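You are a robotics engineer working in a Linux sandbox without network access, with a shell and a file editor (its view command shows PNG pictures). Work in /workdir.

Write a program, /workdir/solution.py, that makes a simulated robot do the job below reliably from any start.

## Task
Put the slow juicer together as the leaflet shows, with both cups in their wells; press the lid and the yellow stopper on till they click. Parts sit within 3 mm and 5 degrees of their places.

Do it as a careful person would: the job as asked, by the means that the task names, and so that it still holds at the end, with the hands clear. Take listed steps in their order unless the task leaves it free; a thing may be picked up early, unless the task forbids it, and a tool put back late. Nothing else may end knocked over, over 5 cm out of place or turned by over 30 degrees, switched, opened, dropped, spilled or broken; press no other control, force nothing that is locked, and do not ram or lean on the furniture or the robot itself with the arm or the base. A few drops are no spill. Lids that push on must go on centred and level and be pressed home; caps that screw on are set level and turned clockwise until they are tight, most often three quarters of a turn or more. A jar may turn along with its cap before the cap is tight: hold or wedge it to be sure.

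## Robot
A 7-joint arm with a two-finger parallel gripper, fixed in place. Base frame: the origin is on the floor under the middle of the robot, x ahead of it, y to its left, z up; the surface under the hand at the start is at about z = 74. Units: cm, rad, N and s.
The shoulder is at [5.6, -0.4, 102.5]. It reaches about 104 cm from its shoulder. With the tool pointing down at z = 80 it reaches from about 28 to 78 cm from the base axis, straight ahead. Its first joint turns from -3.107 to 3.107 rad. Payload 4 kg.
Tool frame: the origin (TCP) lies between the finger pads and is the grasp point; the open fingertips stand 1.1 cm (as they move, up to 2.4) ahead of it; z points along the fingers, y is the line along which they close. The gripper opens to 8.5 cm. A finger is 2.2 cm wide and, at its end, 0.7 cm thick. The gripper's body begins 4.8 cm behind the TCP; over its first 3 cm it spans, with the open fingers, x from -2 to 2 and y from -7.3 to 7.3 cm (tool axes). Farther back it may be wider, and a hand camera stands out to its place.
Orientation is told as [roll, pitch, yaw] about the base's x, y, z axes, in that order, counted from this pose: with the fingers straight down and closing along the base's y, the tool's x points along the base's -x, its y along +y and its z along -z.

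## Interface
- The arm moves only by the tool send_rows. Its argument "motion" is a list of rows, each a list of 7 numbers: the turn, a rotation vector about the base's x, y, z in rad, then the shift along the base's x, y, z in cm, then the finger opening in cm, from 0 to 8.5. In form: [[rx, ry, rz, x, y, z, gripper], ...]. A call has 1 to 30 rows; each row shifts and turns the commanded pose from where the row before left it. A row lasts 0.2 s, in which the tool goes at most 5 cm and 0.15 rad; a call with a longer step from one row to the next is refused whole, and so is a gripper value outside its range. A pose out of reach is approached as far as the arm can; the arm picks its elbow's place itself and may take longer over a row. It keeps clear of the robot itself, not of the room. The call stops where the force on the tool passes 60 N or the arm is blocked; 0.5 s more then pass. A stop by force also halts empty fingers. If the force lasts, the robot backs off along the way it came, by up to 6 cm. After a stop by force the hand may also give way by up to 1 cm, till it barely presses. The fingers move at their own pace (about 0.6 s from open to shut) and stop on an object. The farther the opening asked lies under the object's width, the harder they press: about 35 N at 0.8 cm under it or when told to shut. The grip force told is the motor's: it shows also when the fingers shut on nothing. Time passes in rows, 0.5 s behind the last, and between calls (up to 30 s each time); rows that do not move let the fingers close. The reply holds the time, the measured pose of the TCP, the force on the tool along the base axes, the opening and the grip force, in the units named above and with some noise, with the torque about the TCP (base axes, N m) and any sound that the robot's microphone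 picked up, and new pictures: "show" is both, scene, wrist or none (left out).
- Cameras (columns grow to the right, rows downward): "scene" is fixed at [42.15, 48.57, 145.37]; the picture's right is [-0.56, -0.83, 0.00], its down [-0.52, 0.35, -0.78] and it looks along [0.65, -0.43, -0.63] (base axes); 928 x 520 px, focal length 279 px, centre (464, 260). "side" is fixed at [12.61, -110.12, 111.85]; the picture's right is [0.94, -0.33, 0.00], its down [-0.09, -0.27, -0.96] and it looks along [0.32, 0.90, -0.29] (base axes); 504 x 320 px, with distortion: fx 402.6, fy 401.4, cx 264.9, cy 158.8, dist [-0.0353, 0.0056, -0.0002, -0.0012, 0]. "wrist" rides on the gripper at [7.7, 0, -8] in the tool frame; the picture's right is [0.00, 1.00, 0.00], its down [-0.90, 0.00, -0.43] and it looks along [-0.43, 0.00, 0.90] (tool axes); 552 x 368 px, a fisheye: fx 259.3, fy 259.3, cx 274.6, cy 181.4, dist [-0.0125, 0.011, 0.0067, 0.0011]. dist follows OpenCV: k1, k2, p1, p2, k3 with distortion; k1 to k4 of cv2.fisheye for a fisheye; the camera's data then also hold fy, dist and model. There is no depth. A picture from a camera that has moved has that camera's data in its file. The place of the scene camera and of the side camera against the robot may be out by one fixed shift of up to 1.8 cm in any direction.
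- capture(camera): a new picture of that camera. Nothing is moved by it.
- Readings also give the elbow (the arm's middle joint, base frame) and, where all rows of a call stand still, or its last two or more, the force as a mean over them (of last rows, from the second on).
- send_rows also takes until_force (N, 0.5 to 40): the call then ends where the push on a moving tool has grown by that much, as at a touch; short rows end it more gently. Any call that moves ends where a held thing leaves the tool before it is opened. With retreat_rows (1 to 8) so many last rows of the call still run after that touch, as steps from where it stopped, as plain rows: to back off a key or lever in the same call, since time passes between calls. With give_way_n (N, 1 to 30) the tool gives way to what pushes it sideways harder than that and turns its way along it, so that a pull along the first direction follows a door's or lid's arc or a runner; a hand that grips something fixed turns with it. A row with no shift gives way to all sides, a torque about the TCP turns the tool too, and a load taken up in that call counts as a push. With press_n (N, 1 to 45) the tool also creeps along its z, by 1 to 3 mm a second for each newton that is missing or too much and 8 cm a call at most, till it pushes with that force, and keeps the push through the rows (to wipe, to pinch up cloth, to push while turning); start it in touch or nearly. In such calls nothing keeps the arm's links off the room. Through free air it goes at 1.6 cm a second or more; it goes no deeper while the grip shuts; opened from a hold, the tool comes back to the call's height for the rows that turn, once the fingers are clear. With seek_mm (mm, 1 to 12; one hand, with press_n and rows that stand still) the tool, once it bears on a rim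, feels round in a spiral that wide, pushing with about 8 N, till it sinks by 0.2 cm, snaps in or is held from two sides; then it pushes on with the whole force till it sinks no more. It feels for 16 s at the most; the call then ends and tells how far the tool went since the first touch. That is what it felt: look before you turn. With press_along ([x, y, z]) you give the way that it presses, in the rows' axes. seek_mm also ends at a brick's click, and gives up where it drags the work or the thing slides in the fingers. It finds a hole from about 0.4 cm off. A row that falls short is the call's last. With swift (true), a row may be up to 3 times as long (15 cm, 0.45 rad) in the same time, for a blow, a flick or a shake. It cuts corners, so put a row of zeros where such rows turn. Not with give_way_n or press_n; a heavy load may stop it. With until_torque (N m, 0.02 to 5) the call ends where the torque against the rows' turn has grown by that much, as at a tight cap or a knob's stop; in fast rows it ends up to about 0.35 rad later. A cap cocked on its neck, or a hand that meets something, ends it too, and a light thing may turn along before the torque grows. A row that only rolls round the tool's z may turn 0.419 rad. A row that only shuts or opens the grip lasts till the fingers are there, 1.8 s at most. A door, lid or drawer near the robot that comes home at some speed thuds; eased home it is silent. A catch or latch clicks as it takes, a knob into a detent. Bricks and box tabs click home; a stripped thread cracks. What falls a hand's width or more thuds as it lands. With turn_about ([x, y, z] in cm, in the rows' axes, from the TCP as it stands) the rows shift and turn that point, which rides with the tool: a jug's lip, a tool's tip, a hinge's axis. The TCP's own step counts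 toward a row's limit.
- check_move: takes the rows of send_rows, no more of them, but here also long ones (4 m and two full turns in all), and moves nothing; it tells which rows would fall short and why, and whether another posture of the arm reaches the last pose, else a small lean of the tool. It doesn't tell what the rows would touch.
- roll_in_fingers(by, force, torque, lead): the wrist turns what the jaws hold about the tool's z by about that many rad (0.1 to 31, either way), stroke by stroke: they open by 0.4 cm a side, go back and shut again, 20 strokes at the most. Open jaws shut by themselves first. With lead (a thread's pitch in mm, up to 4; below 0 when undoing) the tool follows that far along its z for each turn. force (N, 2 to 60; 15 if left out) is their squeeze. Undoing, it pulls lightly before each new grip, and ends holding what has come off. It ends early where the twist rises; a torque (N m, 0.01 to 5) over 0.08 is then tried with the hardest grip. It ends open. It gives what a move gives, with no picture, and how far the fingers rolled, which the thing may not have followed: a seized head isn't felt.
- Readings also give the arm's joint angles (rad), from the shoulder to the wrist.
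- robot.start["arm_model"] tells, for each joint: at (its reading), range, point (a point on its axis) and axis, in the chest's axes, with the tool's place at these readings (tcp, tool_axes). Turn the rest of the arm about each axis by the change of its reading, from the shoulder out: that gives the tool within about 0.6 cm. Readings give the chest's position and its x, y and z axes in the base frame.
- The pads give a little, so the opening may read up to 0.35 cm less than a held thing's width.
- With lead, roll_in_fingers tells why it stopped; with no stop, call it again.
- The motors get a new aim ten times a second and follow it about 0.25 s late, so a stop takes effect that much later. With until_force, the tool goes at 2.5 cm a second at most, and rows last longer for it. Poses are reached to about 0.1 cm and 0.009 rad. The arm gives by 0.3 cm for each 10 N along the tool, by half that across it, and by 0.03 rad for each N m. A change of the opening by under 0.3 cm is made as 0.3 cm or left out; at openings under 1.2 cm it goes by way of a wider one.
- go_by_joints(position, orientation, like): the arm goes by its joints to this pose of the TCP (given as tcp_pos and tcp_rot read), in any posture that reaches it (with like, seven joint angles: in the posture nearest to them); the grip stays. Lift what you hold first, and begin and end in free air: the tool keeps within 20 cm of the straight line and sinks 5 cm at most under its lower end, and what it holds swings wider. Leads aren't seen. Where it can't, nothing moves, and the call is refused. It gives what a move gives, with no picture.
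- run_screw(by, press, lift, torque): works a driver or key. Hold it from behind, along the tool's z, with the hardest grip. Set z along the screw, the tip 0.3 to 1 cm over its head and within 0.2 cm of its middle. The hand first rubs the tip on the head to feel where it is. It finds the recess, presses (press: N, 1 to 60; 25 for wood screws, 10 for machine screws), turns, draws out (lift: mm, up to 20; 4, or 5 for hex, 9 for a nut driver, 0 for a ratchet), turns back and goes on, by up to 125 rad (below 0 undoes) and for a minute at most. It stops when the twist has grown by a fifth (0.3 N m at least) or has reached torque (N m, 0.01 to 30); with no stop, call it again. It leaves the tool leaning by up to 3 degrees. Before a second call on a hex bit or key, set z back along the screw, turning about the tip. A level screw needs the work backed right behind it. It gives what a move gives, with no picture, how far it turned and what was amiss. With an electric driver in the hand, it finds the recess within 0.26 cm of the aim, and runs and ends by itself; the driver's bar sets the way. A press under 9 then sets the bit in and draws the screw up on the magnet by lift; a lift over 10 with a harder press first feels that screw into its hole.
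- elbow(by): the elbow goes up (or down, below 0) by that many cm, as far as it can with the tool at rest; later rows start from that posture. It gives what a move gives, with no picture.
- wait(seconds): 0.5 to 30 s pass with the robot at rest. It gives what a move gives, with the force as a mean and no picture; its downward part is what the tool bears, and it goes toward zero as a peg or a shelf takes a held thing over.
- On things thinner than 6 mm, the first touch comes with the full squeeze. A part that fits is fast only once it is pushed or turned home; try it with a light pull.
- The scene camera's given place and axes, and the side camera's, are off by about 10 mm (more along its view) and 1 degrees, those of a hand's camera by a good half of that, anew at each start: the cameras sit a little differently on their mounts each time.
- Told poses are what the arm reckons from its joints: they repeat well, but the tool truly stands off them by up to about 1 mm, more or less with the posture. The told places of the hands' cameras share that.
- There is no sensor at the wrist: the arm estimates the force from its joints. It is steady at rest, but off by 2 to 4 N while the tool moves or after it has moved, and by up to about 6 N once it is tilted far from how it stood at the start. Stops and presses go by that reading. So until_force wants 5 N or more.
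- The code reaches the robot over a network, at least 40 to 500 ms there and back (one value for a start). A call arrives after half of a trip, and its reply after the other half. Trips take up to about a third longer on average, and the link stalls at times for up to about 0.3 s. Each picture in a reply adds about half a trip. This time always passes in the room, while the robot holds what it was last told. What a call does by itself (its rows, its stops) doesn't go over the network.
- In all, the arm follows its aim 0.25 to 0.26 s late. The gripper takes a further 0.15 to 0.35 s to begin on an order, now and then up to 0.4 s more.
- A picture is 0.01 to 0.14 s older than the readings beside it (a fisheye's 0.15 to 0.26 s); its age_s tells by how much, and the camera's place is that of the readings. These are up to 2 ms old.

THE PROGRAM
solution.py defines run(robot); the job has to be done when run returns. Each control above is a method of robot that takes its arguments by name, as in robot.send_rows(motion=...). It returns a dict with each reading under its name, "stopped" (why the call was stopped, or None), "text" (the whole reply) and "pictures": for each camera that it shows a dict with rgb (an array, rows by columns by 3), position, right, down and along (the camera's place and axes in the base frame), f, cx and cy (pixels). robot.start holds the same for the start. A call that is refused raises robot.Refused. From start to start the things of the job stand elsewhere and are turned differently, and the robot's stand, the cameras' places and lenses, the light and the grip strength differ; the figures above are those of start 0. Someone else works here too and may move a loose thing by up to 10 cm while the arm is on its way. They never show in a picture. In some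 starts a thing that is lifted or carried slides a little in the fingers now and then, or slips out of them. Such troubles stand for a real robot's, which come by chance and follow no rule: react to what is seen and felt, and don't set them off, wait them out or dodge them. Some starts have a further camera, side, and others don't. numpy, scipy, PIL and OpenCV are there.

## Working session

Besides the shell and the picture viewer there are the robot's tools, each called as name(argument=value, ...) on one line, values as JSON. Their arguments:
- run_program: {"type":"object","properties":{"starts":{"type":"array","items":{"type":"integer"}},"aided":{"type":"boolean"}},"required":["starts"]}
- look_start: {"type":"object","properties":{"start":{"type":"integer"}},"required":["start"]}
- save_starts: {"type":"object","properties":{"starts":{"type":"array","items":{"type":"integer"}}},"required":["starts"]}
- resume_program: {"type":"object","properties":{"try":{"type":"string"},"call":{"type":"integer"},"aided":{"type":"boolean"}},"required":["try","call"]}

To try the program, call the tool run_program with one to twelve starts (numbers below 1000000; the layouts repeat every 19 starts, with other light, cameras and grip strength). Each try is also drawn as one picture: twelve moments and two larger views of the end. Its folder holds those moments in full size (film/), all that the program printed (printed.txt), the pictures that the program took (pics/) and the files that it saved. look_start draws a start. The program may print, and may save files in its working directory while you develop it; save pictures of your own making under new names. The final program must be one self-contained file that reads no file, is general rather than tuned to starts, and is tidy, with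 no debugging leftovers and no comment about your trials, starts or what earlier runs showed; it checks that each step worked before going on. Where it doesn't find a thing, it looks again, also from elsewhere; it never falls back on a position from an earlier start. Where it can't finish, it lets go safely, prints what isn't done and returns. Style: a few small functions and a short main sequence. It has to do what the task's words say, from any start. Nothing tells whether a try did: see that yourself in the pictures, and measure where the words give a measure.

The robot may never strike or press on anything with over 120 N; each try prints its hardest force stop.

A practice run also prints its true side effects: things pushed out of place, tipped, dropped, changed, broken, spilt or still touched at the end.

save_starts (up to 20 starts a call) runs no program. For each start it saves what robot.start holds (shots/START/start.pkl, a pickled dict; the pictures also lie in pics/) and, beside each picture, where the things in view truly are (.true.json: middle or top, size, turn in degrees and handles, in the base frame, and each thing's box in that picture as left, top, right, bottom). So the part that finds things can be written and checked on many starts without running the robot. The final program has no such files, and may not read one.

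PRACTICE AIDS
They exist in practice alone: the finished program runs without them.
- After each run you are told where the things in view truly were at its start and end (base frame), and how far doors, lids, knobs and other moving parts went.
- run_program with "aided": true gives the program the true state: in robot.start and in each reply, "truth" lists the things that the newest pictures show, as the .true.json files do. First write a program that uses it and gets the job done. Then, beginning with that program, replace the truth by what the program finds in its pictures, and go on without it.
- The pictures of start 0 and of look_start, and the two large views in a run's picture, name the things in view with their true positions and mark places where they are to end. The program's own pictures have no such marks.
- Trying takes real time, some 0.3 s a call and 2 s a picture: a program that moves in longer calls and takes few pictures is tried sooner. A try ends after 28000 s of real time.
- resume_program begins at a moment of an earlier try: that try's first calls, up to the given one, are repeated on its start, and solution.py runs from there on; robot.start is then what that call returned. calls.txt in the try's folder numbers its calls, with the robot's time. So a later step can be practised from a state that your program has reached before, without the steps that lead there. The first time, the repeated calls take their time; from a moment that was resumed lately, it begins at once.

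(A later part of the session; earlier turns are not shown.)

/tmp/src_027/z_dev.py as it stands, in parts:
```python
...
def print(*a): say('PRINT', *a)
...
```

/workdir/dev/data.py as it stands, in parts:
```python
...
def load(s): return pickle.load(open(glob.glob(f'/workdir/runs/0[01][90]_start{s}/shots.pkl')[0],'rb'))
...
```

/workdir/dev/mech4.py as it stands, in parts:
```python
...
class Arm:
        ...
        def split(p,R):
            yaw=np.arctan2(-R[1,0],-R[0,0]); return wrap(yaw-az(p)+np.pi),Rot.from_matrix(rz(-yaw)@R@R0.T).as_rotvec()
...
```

run_program(starts=[20100,21101,22102,23103,24104,25105,26106,27107,28108,29109,30110,31111])

```text
start 20100: the program ran to its end; ended at 634 s after 309 calls; force stops 0; side effects: none; picture: runs/027_start20100/film.png
truly, at the start (base frame, cm): juicer motor middle [56.6, 29.4, 80.9], turned -92.0 degrees; juice cup middle [73.1, -13.1, 78.4], turned -41.0 degrees; pulp cup middle [15.6, 42.2, 78.4], turned 8.0 degrees; juicer bowl middle [34.8, 54.7, 77.4], turned -45.0 degrees; seal ring middle [64.1, 6.1, 74.9], turned -41.0 degrees; wiper frame middle [32.1, 38.9, 77.3], turned -45.0 degrees; strainer middle [75.1, 14.8, 77.8], turned 133.0 degrees; auger middle [70.9, 0.2, 78.1], turned -41.0 degrees; hopper middle [23.3, 49.9, 76.2], turned -45.0 degrees; pusher middle [64.5, -5.5, 78.5], turned -41.0 degrees; juicer lid middle [83.8, 3.5, 78.3], turned -41.0 degrees; spout stopper middle [58.5, -0.3, 75.4], turned -41.0 degrees
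truly, at the end (base frame, cm): juicer motor middle [56.6, 29.4, 80.9], turned -92.0 degrees; juice cup middle [56.1, 19.7, 78.8], turned 23.0 degrees; pulp cup middle [56.9, 39.1, 78.8], turned -18.0 degrees; juicer bowl middle [56.7, 29.2, 87.0], turned -92.0 degrees; seal ring middle [56.6, 29.4, 85.8], turned -160.0 degrees; wiper frame middle [56.6, 29.6, 88.2], turned -95.0 degrees; strainer middle [56.6, 29.5, 88.7], turned 143.0 degrees; auger middle [56.6, 29.4, 89.0], turned -19.0 degrees; hopper middle [56.7, 29.4, 97.3], turned -17.0 degrees; pusher middle [56.6, 29.4, 97.0], turned -6.0 degrees; juicer lid middle [56.7, 29.4, 93.0], turned -14.0 degrees; spout stopper middle [56.4, 21.5, 87.6], turned 31.0 degrees; blue draining tray middle [73.6, 1.8, 74.6], turned -41.0 degrees
Trouble: the seal is not between the fingers.
The juicer is put together.

start 21101: the program ran to its end; ended at 545 s after 296 calls; force stops 0; side effects: none; picture: runs/027_start21101/film.png
truly, at the start (base frame, cm): juicer motor middle [46.8, -17.0, 80.9], turned -17.0 degrees; juice cup middle [32.5, -53.2, 78.4], turned -93.0 degrees; pulp cup middle [32.9, 25.2, 78.4], turned -86.0 degrees; juicer bowl middle [53.8, 19.3, 77.4], turned -86.0 degrees; seal ring middle [41.9, -34.1, 74.9], turned -93.0 degrees; wiper frame middle [41.4, 9.2, 77.3], turned -86.0 degrees; strainer middle [54.2, -37.7, 77.8], turned -93.0 degrees; auger middle [41.4, -43.1, 78.1], turned -93.0 degrees; hopper middle [42.0, 23.3, 76.2], turned -86.0 degrees; pusher middle [33.0, -41.7, 78.5], turned -93.0 degrees; juicer lid middle [52.1, -51.1, 78.3], turned -93.0 degrees; spout stopper middle [33.4, -33.7, 75.4], turned -93.0 degrees; blue draining tray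 middle [44.4, -44.2, 74.6], turned -93.0 degrees; juicer leaflet middle [74.8, -18.2, 87.3], turned -91.0 degrees
truly, at the end (base frame, cm): juicer motor middle [46.8, -17.0, 80.9], turned -17.0 degrees; juice cup middle [56.0, -19.8, 78.8], turned -57.0 degrees; pulp cup middle [37.5, -14.0, 78.8], turned -178.0 degrees; juicer bowl middle [46.9, -17.2, 87.0], turned -17.0 degrees; seal ring middle [46.7, -17.1, 85.8], turned -174.0 degrees; wiper frame middle [46.7, -17.0, 88.2], turned -108.0 degrees; strainer middle [46.8, -17.0, 88.7], turned -69.0 degrees; auger middle [46.8, -17.0, 89.0], turned -19.0 degrees; hopper middle [46.7, -17.2, 97.3], turned 165.0 degrees; pusher middle [46.7, -17.0, 97.0], turned -57.0 degrees; juicer lid middle [46.7, -17.1, 93.0], turned -72.0 degrees; spout stopper middle [54.3, -19.4, 87.6], turned 17.0 degrees; teal draining tray middle [45.0, 16.4, 74.6], turned -86.0 degrees
The juicer is put together.

start 22102: the program ran to its end; ended at 618 s after 333 calls; force stops 0; side effects: none; picture: runs/027_start22102/film.png
truly, at the start (base frame, cm): juicer motor middle [35.9, -24.5, 80.9], turned 19.0 degrees; juice cup middle [30.5, -68.2, 78.4], turned -89.0 degrees; pulp cup middle [35.2, 23.6, 78.0], turned -3.0 degrees; juicer bowl middle [50.6, 8.9, 77.4], turned -87.0 degrees; seal ring middle [38.8, -48.6, 74.9], turned -89.0 degrees; wiper frame middle [36.4, -1.5, 77.3], turned -15.0 degrees; strainer middle [50.8, -48.6, 77.8], turned 23.0 degrees; auger middle [38.9, -57.6, 78.1], turned -89.0 degrees; hopper middle [33.7, 13.1, 76.2], turned 81.0 degrees; pusher middle [30.4, -56.7, 78.5], turned -89.0 degrees; juicer lid middle [50.0, -65.0, 78.3], turned -89.0 degrees; spout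 stopper middle [30.3, -48.7, 75.4], turned -89.0 degrees; blue draining tray middle [41.9, -58.6, 74.6], turned -89.0 degrees
truly, at the end (base frame, cm): juicer motor middle [35.9, -24.5, 80.9], turned 19.0 degrees; juice cup middle [45.0, -21.4, 78.8], turned -36.0 degrees; pulp cup middle [26.7, -27.6, 78.8], turned -64.0 degrees; juicer bowl middle [36.1, -24.5, 87.0], turned 19.0 degrees; seal ring middle [35.9, -24.6, 85.8], turned -93.0 degrees; wiper frame middle [35.9, -24.6, 88.2], turned -69.0 degrees; strainer middle [35.9, -24.6, 88.7], turned 29.0 degrees; auger middle [35.9, -24.6, 89.0], turned -78.0 degrees; hopper middle [35.8, -24.6, 97.3], turned -36.0 degrees; pusher middle [35.8, -24.6, 97.0], turned -66.0 degrees; juicer lid middle [35.9, -24.6, 93.0], turned -34.0 degrees; spout stopper middle [43.4, -22.0, 87.6], turned -86.0 degrees; teal draining tray middle [41.7, 6.1, 74.6], turned -87.0 degrees; blue shorts middle [76.1, 22.8, 77.3], its own corners (two of the hem, then the upper outer ends) [[77.1, 27.4, 74.1], [64.2, 26.5, 74.1], [64.3, 16.1, 74.6], [79.1, 13.5, 74.2]], the middle of its top edge [68.5, 20.8, 74.1], 18% lying open
Trouble: the stopper is not between the fingers.
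The juicer is put together.

start 23103: the program ran to its end; ended at 507 s after 294 calls; force stops 0; side effects: none; picture: runs/027_start23103/film.png
truly, at the start (base frame, cm): juicer motor middle [40.5, 25.4, 80.9], turned 51.0 degrees; juice cup middle [62.4, -8.4, 78.4], turned -51.0 degrees; pulp cup middle [2.8, 51.6, 78.0], turned -152.0 degrees; juicer bowl middle [29.3, 55.8, 77.4], turned -40.0 degrees; seal ring middle [56.6, 12.1, 74.9], turned -51.0 degrees; wiper frame middle [28.2, 39.9, 77.3], turned -40.0 degrees; strainer middle [68.3, 20.7, 77.8], turned 98.0 degrees; auger middle [62.3, 5.1, 78.1], turned -51.0 degrees; hopper middle [18.4, 50.0, 76.2], turned -40.0 degrees; pusher middle [55.1, 0.5, 78.5], turned -51.0 degrees; juicer lid middle [75.6, 6.3, 78.3], turned -51.0 degrees; spout stopper middle [50.0, 6.7, 75.4], turned -51.0 degrees; blue draining tray middle [65.2, 6.3, 74.6], turned -51.0 degrees
truly, at the end (base frame, cm): juicer motor middle [40.5, 25.4, 80.9], turned 51.0 degrees; juice cup middle [46.5, 32.9, 78.8], turned -8.0 degrees; pulp cup middle [34.3, 17.9, 78.8], turned 139.0 degrees; juicer bowl middle [40.7, 25.5, 87.0], turned 51.0 degrees; seal ring middle [40.5, 25.4, 85.8], turned 44.0 degrees; wiper frame middle [40.6, 25.3, 88.2], turned -37.0 degrees; strainer middle [40.5, 25.3, 88.7], turned 118.0 degrees; auger middle [40.5, 25.4, 89.0], turned -69.0 degrees; hopper middle [40.5, 25.3, 97.3], turned -125.0 degrees; pusher middle [40.5, 25.4, 97.0], turned -14.0 degrees; juicer lid middle [40.6, 25.3, 93.0], turned -22.0 degrees; spout stopper middle [45.5, 31.5, 87.6], turned 2.0 degrees; blue draining tray middle [65.2, 6.3, 74.6], turned -51.0 degrees
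The juicer is put together.

start 24104: the program ran to its end; ended at 630 s after 327 calls; force stops 0; side effects: none; picture: runs/027_start24104/film.png
truly, at the start (base frame, cm): juicer motor middle [53.5, 37.7, 80.9], turned 22.0 degrees; juice cup middle [74.9, -7.4, 78.4], turned -46.0 degrees; pulp cup middle [15.9, 52.4, 78.4], turned -45.0 degrees; juicer bowl middle [35.5, 61.8, 77.4], turned -45.0 degrees; seal ring middle [67.5, 12.6, 74.9], turned -46.0 degrees; wiper frame middle [30.4, 43.7, 77.3], turned -81.0 degrees; strainer middle [80.8, 20.8, 77.8], turned -127.0 degrees; auger middle [73.7, 6.1, 78.1], turned -46.0 degrees; hopper middle [24.0, 57.0, 76.2], turned -45.0 degrees; pusher middle [66.9, 0.9, 78.5], turned -46.0 degrees; juicer lid middle [86.8, 8.3, 78.3], turned -46.0 degrees; spout stopper middle [61.4, 6.7, 75.4], turned -46.0 degrees; teal draining tray middle [30.8, 53.8, 74.6], turned -45.0 degrees
truly, at the end (base frame, cm): juicer motor middle [53.1, 30.9, 80.9], turned 25.0 degrees; juice cup middle [61.8, 35.0, 78.8], turned -8.0 degrees; pulp cup middle [44.2, 26.7, 78.8], turned -72.0 degrees; juicer bowl middle [53.3, 30.9, 87.0], turned 26.0 degrees; seal ring middle [53.1, 30.9, 85.8], turned -101.0 degrees; wiper frame middle [53.1, 30.9, 88.2], turned -62.0 degrees; strainer middle [53.1, 30.9, 88.7], turned -116.0 degrees; auger middle [53.0, 30.9, 89.0], turned -81.0 degrees; hopper middle [53.1, 30.8, 97.3], turned -28.0 degrees; pusher middle [53.0, 30.9, 97.0], turned -13.0 degrees; juicer lid middle [53.1, 30.9, 93.0], turned -17.0 degrees; spout stopper middle [60.2, 34.3, 87.6], turned -19.0 degrees; blue draining tray middle [76.6, 7.5, 74.6], turned -46.0 degrees
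Trouble: the motor is not where it was.
Trouble: the wiper is not in the fingers.
The juicer is put together.

start 25105: the program ran to its end; ended at 593 s after 318 calls; force stops 0; side effects: none; picture: runs/027_start25105/film.png
truly, at the start (base frame, cm): juicer motor middle [48.0, 27.0, 80.9], turned 80.0 degrees; juice cup middle [70.1, -14.1, 78.4], turned -41.0 degrees; pulp cup middle [0.0, 52.0, 78.0], turned -36.0 degrees; juicer bowl middle [28.4, 54.7, 77.4], turned -45.0 degrees; seal ring middle [60.9, 5.1, 74.9], turned -41.0 degrees; wiper frame middle [22.5, 35.9, 77.3], turned 26.0 degrees; strainer middle [71.4, 12.6, 77.8], turned -41.0 degrees; auger middle [67.7, -0.8, 78.1], turned -41.0 degrees; hopper middle [17.0, 49.9, 76.2], turned -45.0 degrees; pusher middle [61.4, -6.6, 78.5], turned -41.0 degrees; juicer lid middle [81.7, 2.5, 78.3], turned -35.0 degrees; spout stopper middle [55.4, -1.3, 75.4], turned -41.0 degrees; teal draining tray middle [23.7, 46.7, 74.6], turned -45.0 degrees
truly, at the end (base frame, cm): juicer motor middle [48.1, 27.0, 80.9], turned 80.0 degrees; juice cup middle [49.6, 36.5, 78.8], turned 17.0 degrees; pulp cup middle [46.3, 17.4, 78.8], turned -91.0 degrees; juicer bowl middle [48.0, 27.2, 87.0], turned 81.0 degrees; seal ring middle [48.0, 27.0, 85.8], turned -134.0 degrees; wiper frame middle [48.0, 27.0, 88.2], turned -9.0 degrees; strainer middle [48.0, 27.1, 88.7], turned -17.0 degrees; auger middle [48.1, 27.0, 89.0], turned 45.0 degrees; hopper middle [47.9, 27.1, 97.3], turned -145.0 degrees; pusher middle [48.0, 27.0, 97.0], turned 4.0 degrees; juicer lid middle [47.9, 27.0, 93.0], turned 21.0 degrees; spout stopper middle [49.2, 34.8, 87.6], turned -50.0 degrees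; blue draining tray middle [70.5, 1.0, 74.6], turned -41.0 degrees
Trouble: the strainer is not in the fingers.
Trouble: the arm was stopped on its way: stopped in row 6: the held thing left the tool; the commanded pose is now the measured one.
Trouble: the lid is not in the fingers.
The juicer is put together.

start 26106: the program ran to its end; ended at 613 s after 299 calls; force stops 0; side effects: none; picture: runs/027_start26106/film.png
truly, at the start (base frame, cm): juicer motor middle [49.9, -23.8, 80.9], turned 45.0 degrees; juice cup middle [31.7, -64.7, 78.4], turned -87.0 degrees; pulp cup middle [40.6, 26.9, 78.0], turned -128.0 degrees; juicer bowl middle [53.8, 8.6, 77.4], turned -90.0 degrees; seal ring middle [39.3, -44.9, 74.9], turned -87.0 degrees; wiper frame middle [40.8, -0.7, 77.3], turned -90.0 degrees; strainer middle [51.3, -45.4, 77.8], turned 69.0 degrees; auger middle [39.7, -53.9, 78.1], turned -87.0 degrees; hopper middle [42.3, 13.3, 76.2], turned -90.0 degrees; pusher middle [31.2, -53.2, 78.5], turned -87.0 degrees; juicer lid middle [51.0, -60.9, 78.3], turned -87.0 degrees; spout stopper middle [30.8, -45.2, 75.4], turned -87.0 degrees; blue draining tray middle [42.7, -54.7, 74.6], turned -87.0 degrees
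truly, at the end (base frame, cm): juicer motor middle [49.9, -23.8, 80.9], turned 45.0 degrees; juice cup middle [56.7, -16.9, 78.8], turned -6.0 degrees; pulp cup middle [43.1, -30.7, 78.8], turned -157.0 degrees; juicer bowl middle [50.1, -23.8, 87.0], turned 45.0 degrees; seal ring middle [49.9, -23.9, 85.8], turned -45.0 degrees; wiper frame middle [49.9, -23.8, 88.2], turned -132.0 degrees; strainer middle [50.0, -23.9, 88.7], turned 82.0 degrees; auger middle [49.9, -23.8, 89.0], turned -56.0 degrees; hopper middle [49.9, -24.0, 97.3], turned 143.0 degrees; pusher middle [50.0, -23.9, 97.0], turned -50.0 degrees; juicer lid middle [49.9, -23.9, 93.0], turned -64.0 degrees; spout stopper middle [55.5, -18.3, 87.6], turned 94.0 degrees; teal draining tray middle [44.8, 6.3, 74.6], turned -90.0 degrees
The juicer is put together.

start 27107: the program ran to its end; ended at 561 s after 291 calls; force stops 0; side effects: none; picture: runs/027_start27107/film.png
truly, at the start (base frame, cm): juicer motor middle [44.5, -22.9, 80.9], turned -147.0 degrees; juice cup middle [36.0, -65.8, 78.4], turned -82.0 degrees; pulp cup middle [30.2, 25.6, 78.0], turned -80.0 degrees; juicer bowl middle [53.8, 8.6, 77.4], turned -90.0 degrees; seal ring middle [41.8, -45.4, 74.9], turned -82.0 degrees; wiper frame middle [40.8, -0.7, 77.3], turned -90.0 degrees; strainer middle [54.6, -46.7, 77.8], turned -82.0 degrees; auger middle [43.0, -54.3, 78.1], turned -82.0 degrees; hopper middle [42.3, 13.3, 76.2], turned -90.0 degrees; pusher middle [34.5, -54.4, 78.5], turned -82.0 degrees; juicer lid middle [54.9, -60.2, 78.3], turned -82.0 degrees; spout stopper middle [33.4, -46.5, 75.4], turned -82.0 degrees; blue draining tray middle [46.1, -54.9, 74.6], turned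 -82.0 degrees
truly, at the end (base frame, cm): juicer motor middle [44.5, -22.9, 80.9], turned -147.0 degrees; juice cup middle [36.3, -28.1, 78.8], turned -19.0 degrees; pulp cup middle [52.6, -17.6, 78.8], turned -133.0 degrees; juicer bowl middle [44.4, -22.9, 87.0], turned -147.0 degrees; seal ring middle [44.5, -22.8, 85.8], turned -134.0 degrees; wiper frame middle [44.5, -22.8, 88.2], turned -149.0 degrees; strainer middle [44.6, -22.8, 88.7], turned -88.0 degrees; auger middle [44.5, -22.8, 89.0], turned -32.0 degrees; hopper middle [44.5, -22.9, 97.3], turned 159.0 degrees; pusher middle [44.6, -22.9, 97.0], turned -53.0 degrees; juicer lid middle [44.5, -22.8, 93.0], turned -48.0 degrees; spout stopper middle [37.9, -27.1, 87.6], turned -9.0 degrees; teal draining tray middle [44.8, 6.3, 74.6], turned -90.0 degrees
The juicer is put together.

start 28108: the program ran to its end; ended at 660 s after 323 calls; force stops 0; side effects: none; picture: runs/027_start28108/film.png
truly, at the start (base frame, cm): juicer motor middle [46.8, -13.5, 80.9], turned 3.0 degrees; juice cup middle [31.9, -47.1, 78.4], turned -93.0 degrees; pulp cup middle [32.6, 44.4, 78.0], turned 128.0 degrees; juicer bowl middle [53.8, 23.6, 77.4], turned -90.0 degrees; seal ring middle [41.3, -28.0, 74.9], turned -93.0 degrees; wiper frame middle [40.8, 14.3, 77.3], turned -90.0 degrees; strainer middle [50.6, -29.7, 77.8], turned -175.0 degrees; auger middle [40.9, -37.0, 78.1], turned -93.0 degrees; hopper middle [36.5, 27.6, 76.2], turned -30.0 degrees; pusher middle [32.4, -35.6, 78.5], turned -93.0 degrees; juicer lid middle [51.5, -45.0, 78.3], turned -93.0 degrees; spout stopper middle [32.8, -27.6, 75.4], turned -93.0 degrees; juicer leaflet middle [76.7, -8.4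, 87.3], turned -87.0 degrees; teal draining tray middle [44.8, 21.3, 74.6], turned -90.0 degrees
truly, at the end (base frame, cm): juicer motor middle [46.8, -13.5, 80.9], turned 3.0 degrees; juice cup middle [56.4, -13.0, 78.8], turned -43.0 degrees; pulp cup middle [37.1, -14.0, 78.8], turned 52.0 degrees; juicer bowl middle [46.9, -13.6, 87.0], turned 3.0 degrees; seal ring middle [46.8, -13.6, 85.8], turned -111.0 degrees; wiper frame middle [46.8, -13.4, 88.2], turned -88.0 degrees; strainer middle [46.7, -13.5, 88.7], turned -157.0 degrees; auger middle [46.8, -13.6, 89.0], turned -36.0 degrees; hopper middle [46.8, -13.6, 97.3], turned -149.0 degrees; pusher middle [46.8, -13.6, 97.0], turned -59.0 degrees; juicer lid middle [46.7, -13.6, 93.0], turned -67.0 degrees; spout stopper middle [54.6, -13.2, 87.6], turned -54.0 degrees; teal draining tray middle [44.8, 21.3, 74.6], turned -90.0 degrees; juicer leaflet middle [76.7, -8.4, 87.3], turned -87.0 degrees
Trouble: the auger is not in the fingers.
The juicer is put together.

start 29109: the program ran to its end; ended at 608 s after 316 calls; force stops 0; side effects: none; picture: runs/027_start29109/film.png
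truly, at the start (base frame, cm): juicer motor middle [46.7, 34.3, 80.9], turned 63.0 degrees; juice cup middle [66.5, -4.2, 78.4], turned -43.0 degrees; pulp cup middle [0.5, 62.8, 78.0], turned -175.0 degrees; juicer bowl middle [27.2, 61.2, 77.4], turned -41.0 degrees; seal ring middle [58.0, 15.3, 74.9], turned -43.0 degrees; wiper frame middle [24.1, 41.6, 77.3], turned -125.0 degrees; strainer middle [67.0, 24.4, 77.8], turned 75.0 degrees; auger middle [64.6, 9.2, 78.1], turned -43.0 degrees; hopper middle [16.1, 55.6, 76.2], turned -41.0 degrees; pusher middle [58.1, 3.7, 78.5], turned -43.0 degrees; juicer lid middle [77.6, 12.1, 78.3], turned -43.0 degrees; spout stopper middle [52.2, 9.1, 75.4], turned -43.0 degrees; teal draining tray middle [23.0, 52.9, 74.6], turned -41.0 degrees
truly, at the end (base frame, cm): juicer motor middle [43.3, 39.0, 80.9], turned 66.0 degrees; juice cup middle [47.1, 47.9, 78.8], turned 15.0 degrees; pulp cup middle [39.4, 30.1, 78.8], turned 123.0 degrees; juicer bowl middle [43.4, 39.3, 87.0], turned 67.0 degrees; seal ring middle [43.3, 39.0, 85.8], turned 45.0 degrees; wiper frame middle [43.4, 39.1, 88.2], turned -110.0 degrees; strainer middle [43.3, 39.0, 88.7], turned 96.0 degrees; auger middle [43.2, 39.0, 89.0], turned 46.0 degrees; hopper middle [43.3, 39.1, 97.3], turned -11.0 degrees; pusher middle [43.4, 39.0, 97.0], turned -7.0 degrees; juicer lid middle [43.4, 39.1, 93.0], turned -6.0 degrees; spout stopper middle [46.5, 46.3, 87.6], turned 16.0 degrees; blue draining tray middle [67.4, 10.7, 74.6], turned -43.0 degrees
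Trouble: the motor is not where it was.
The juicer is put together.

start 30110: the program ran to its end; ended at 528 s after 293 calls; force stops 0; side effects: none; picture: runs/027_start30110/film.png
truly, at the start (base frame, cm): juicer motor middle [58.3, 13.9, 80.9], turned 46.0 degrees; juice cup middle [74.9, -16.6, 78.4], turned -51.0 degrees; pulp cup middle [19.6, 39.7, 78.4], turned -36.0 degrees; juicer bowl middle [37.6, 52.0, 77.4], turned -36.0 degrees; seal ring middle [69.1, 3.9, 74.9], turned -51.0 degrees; wiper frame middle [37.4, 36.0, 77.3], turned -36.0 degrees; strainer middle [80.7, 9.5, 77.8], turned -51.0 degrees; auger middle [74.8, -3.1, 78.1], turned -51.0 degrees; hopper middle [27.0, 45.5, 76.2], turned -36.0 degrees; pusher middle [67.6, -7.7, 78.5], turned -51.0 degrees; juicer lid middle [88.1, -2.0, 78.3], turned -51.0 degrees; spout stopper middle [62.6, -1.5, 75.4], turned -51.0 degrees
truly, at the end (base frame, cm): juicer motor middle [58.3, 13.9, 80.9], turned 46.0 degrees; juice cup middle [65.2, 20.7, 78.8], turned -13.0 degrees; pulp cup middle [51.4, 7.0, 78.8], turned -95.0 degrees; juicer bowl middle [58.5, 14.0, 87.0], turned 46.0 degrees; seal ring middle [58.3, 13.8, 85.8], turned -112.0 degrees; wiper frame middle [58.4, 13.9, 88.2], turned -40.0 degrees; strainer middle [58.3, 13.8, 88.7], turned -38.0 degrees; auger middle [58.3, 13.8, 89.0], turned -34.0 degrees; hopper middle [58.4, 13.8, 97.3], turned -156.0 degrees; pusher middle [58.3, 13.8, 97.0], turned -28.0 degrees; juicer lid middle [58.4, 13.8, 93.0], turned -35.0 degrees; spout stopper middle [63.9, 19.5, 87.6], turned -31.0 degrees
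The juicer is put together.

start 31111: the program ran to its end; ended at 529 s after 292 calls; force stops 0; side effects: none; picture: runs/027_start31111/film.png
truly, at the start (base frame, cm): juicer motor middle [59.1, 25.2, 80.9], turned -141.0 degrees; juice cup middle [75.7, -14.4, 78.4], turned -54.0 degrees; pulp cup middle [21.8, 59.1, 78.0], turned -58.0 degrees; juicer bowl middle [39.0, 51.2, 77.4], turned -45.0 degrees; seal ring middle [71.0, 6.3, 74.9], turned -54.0 degrees; wiper frame middle [34.8, 34.2, 77.3], turned 58.0 degrees; strainer middle [82.8, 11.3, 77.8], turned -54.0 degrees; auger middle [76.3, -0.9, 78.1], turned -54.0 degrees; hopper middle [25.2, 44.6, 76.2], turned 89.0 degrees; pusher middle [68.9, -5.2, 78.5], turned -54.0 degrees; juicer lid middle [89.6, -0.5, 78.3], turned -54.0 degrees; spout stopper middle [64.1, 1.3, 75.4], turned -54.0 degrees
truly, at the end (base frame, cm): juicer motor middle [59.1, 25.2, 80.9], turned -141.0 degrees; juice cup middle [51.5, 19.0, 78.8], turned -14.0 degrees; pulp cup middle [66.6, 31.4, 78.8], turned -108.0 degrees; juicer bowl middle [58.9, 25.0, 87.0], turned -141.0 degrees; seal ring middle [59.1, 25.2, 85.8], turned -108.0 degrees; wiper frame middle [59.1, 25.1, 88.2], turned 40.0 degrees; strainer middle [59.0, 25.0, 88.7], turned -44.0 degrees; auger middle [59.1, 25.2, 89.0], turned -6.0 degrees; hopper middle [59.1, 25.1, 97.3], turned -16.0 degrees; pusher middle [59.1, 25.2, 97.0], turned -23.0 degrees; juicer lid middle [59.1, 25.1, 93.0], turned -29.0 degrees; spout stopper middle [53.0, 20.1, 87.6], turned -30.0 degrees
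The juicer is put together.
```

```bash
cd /workdir; python - <<'E'
import numpy as np,cv2,glob,json
# motor x y yaw | juice pulp bowl(+yaw) seal wiper strainer auger hopper pusher lid stopper
D={20100:"56.6 29.4 -92 56.1 19.7 56.9 39.1 56.7 29.2 56.6 29.4 56.6 29.6 56.6 29.5 56.6 29.4 56.7 29.4 56.6 29.4 56.7 29.4 56.4 21.5",
21101:"46.8 -17 -17 56 -19.8 37.5 -14 46.9 -17.2 46.7 -17.1 46.7 -17 46.8 -17 46.8 -17 46.7 -17.2 46.7 -17 46.7 -17.1 54.3 -19.4",
22102:"35.9 -24.5 19 45 -21.4 26.7 -27.6 36.1 -24.5 35.9 -24.6 35.9 -24.6 35.9 -24.6 35.9 -24.6 35.8 -24.6 35.8 -24.6 35.9 -24.6 43.4 -22",
23103:"40.5 25.4 51 46.5 32.9 34.3 17.9 40.7 25.5 40.5 25.4 40.6 25.3 40.5 25.3 40.5 25.4 40.5 25.3 40.5 25.4 40.6 25.3 45.5 31.5",
24104:"53.1 30.9 25 61.8 35 44.2 26.7 53.3 30.9 53.1 30.9 53.1 30.9 53.1 30.9 53 30.9 53.1 30.8 53 30.9 53.1 30.9 60.2 34.3",
25105:"48.1 27 80 49.6 36.5 46.3 17.4 48 27.2 48 27 48 27 48 27.1 48.1 27 47.9 27.1 48 27 47.9 27 49.2 34.8",
26106:"49.9 -23.8 45 56.7 -16.9 43.1 -30.7 50.1 -23.8 49.9 -23.9 49.9 -23.8 50 -23.9 49.9 -23.8 49.9 -24 50 -23.9 49.9 -23.9 55.5 -18.3",
27107:"44.5 -22.9 -147 36.3 -28.1 52.6 -17.6 44.4 -22.9 44.5 -22.8 44.5 -22.8 44.6 -22.8 44.5 -22.8 44.5 -22.9 44.6 -22.9 44.5 -22.8 37.9 -27.1",
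28108:"46.8 -13.5 3 56.4 -13 37.1 -14 46.9 -13.6 46.8 -13.6 46.8 -13.4 46.7 -13.5 46.8 -13.6 46.8 -13.6 46.8 -13.6 46.7 -13.6 54.6 -13.2",
29109:"43.3 39 66 47.1 47.9 39.4 30.1 43.4 39.3 43.3 39 43.4 39.1 43.3 39 43.2 39 43.3 39.1 43.4 39 43.4 39.1 46.5 46.3",
30110:"58.3 13.9 46 65.2 20.7 51.4 7 58.5 14 58.3 13.8 58.4 13.9 58.3 13.8 58.3 13.8 58.4 13.8 58.3 13.8 58.4 13.8 63.9 19.5",
31111:"59.1 25.2 -141 51.5 19 66.6 31.4 58.9 25 59.1 25.2 59.1 25.1 59 25 59.1 25.2 59.1 25.1 59.1 25.2 59.1 25.1 53 20.1"}
X=np.array([9.7,-9.7,.2,0,0,0,0,0,0,0,7.98]); N='juice pulp bowl seal wiper strainer auger hopper pusher lid stopper'.split()
for s,t in D.items():
    v=np.array(t.split(),float); u=np.exp(1j*np.radians(v[2])); e=abs(v[3::2]+1j*v[4::2]-(v[0]+1j*v[1])-X*u)
    print(s,'worst %.2f'%e.max(),N[e.argmax()])
rows=[]
for r in ('027_start24104','027_start29109'):
    fs=sorted(glob.glob('runs/%s/pics/*_wrist.json'%r))[1:12]
    print(r,'lowest camera z in the first 11 pictures',min(json.load(open(f))['position'][2] for f in fs))
    ims=[]
    for f in sorted(glob.glob('runs/%s/film/*.png'%r))[:3]+sorted(glob.glob('runs/%s/film/*.png'%r))[-1:]:
        im=cv2.resize(cv2.imread(f),(420,236),interpolation=cv2.INTER_AREA); cv2.putText(im,f.split('_')[-1][:-4],(5,20),0,.7,(0,255,255),2); ims.append(im)
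    rows.append(np.hstack(ims))
cv2.imwrite('/tmp/a.png',np.vstack(rows))
E
md5sum solution.py runs/027_start31111/solution.py; grep -n "#" solution.py | grep -v -- "-----" | cut -c1-130 | tail -12
```

```text
20100 worst 0.20 wiper
21101 worst 0.22 hopper
22102 worst 0.14 hopper
23103 worst 0.14 wiper
24104 worst 0.15 pulp
25105 worst 0.29 stopper
26106 worst 0.20 hopper
27107 worst 0.17 stopper
28108 worst 0.21 stopper
29109 worst 0.15 juice
30110 worst 0.24 juice
31111 worst 0.22 strainer
027_start24104 lowest camera z in the first 11 pictures 101.57
027_start29109 lowest camera z in the first 11 pictures 101.47
139b4aecf1579c45bc318af08b1688c7  solution.py
139b4aecf1579c45bc318af08b1688c7  runs/027_start31111/solution.py
156:    turns: int = 0            # in how many ways it fits about its axis; 0 for any
157:    play: float = 0.3         # how far beside its place it may seem to sit
165:PARTS = {  # in the leaflet's order
772:STEEP_PITCHES = -0.5, -0.65, -0.8, 0.8, 0.95, 1.1  # to stand up a part that has fallen over
845:        self.things = {}              # where each part is thought to be
846:        self.built = alone('motor')   # the parts that are in, with their places in the motor's frame
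847:        self.homes = {}               # where each part was first taken from
848:        self.turns = {}               # how each part is turned about its axis to go in
849:        self.in_seat = None           # the part that lies in its seat, but is not yet known to sit right
850:        self.dropped = {}             # where parts have slipped out of the fingers
851:        self.doubted = []             # sightings that a closer look did not bear out
852:        self.failed = []              # grasps that the hand did not get to
```

View /tmp/a.png

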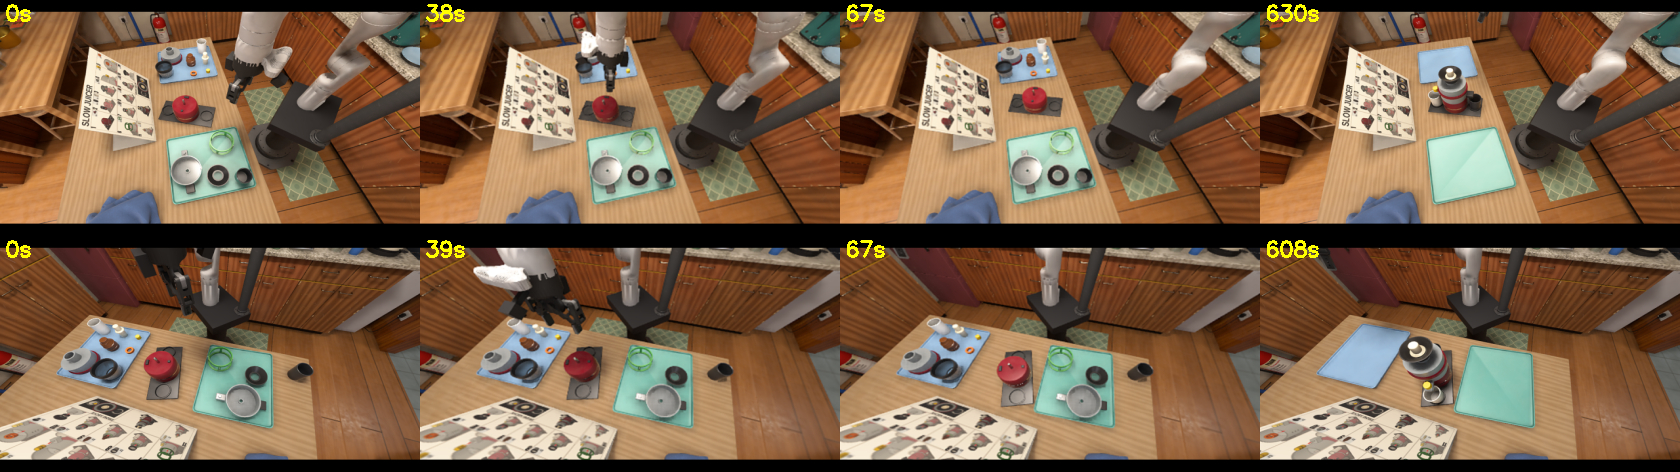

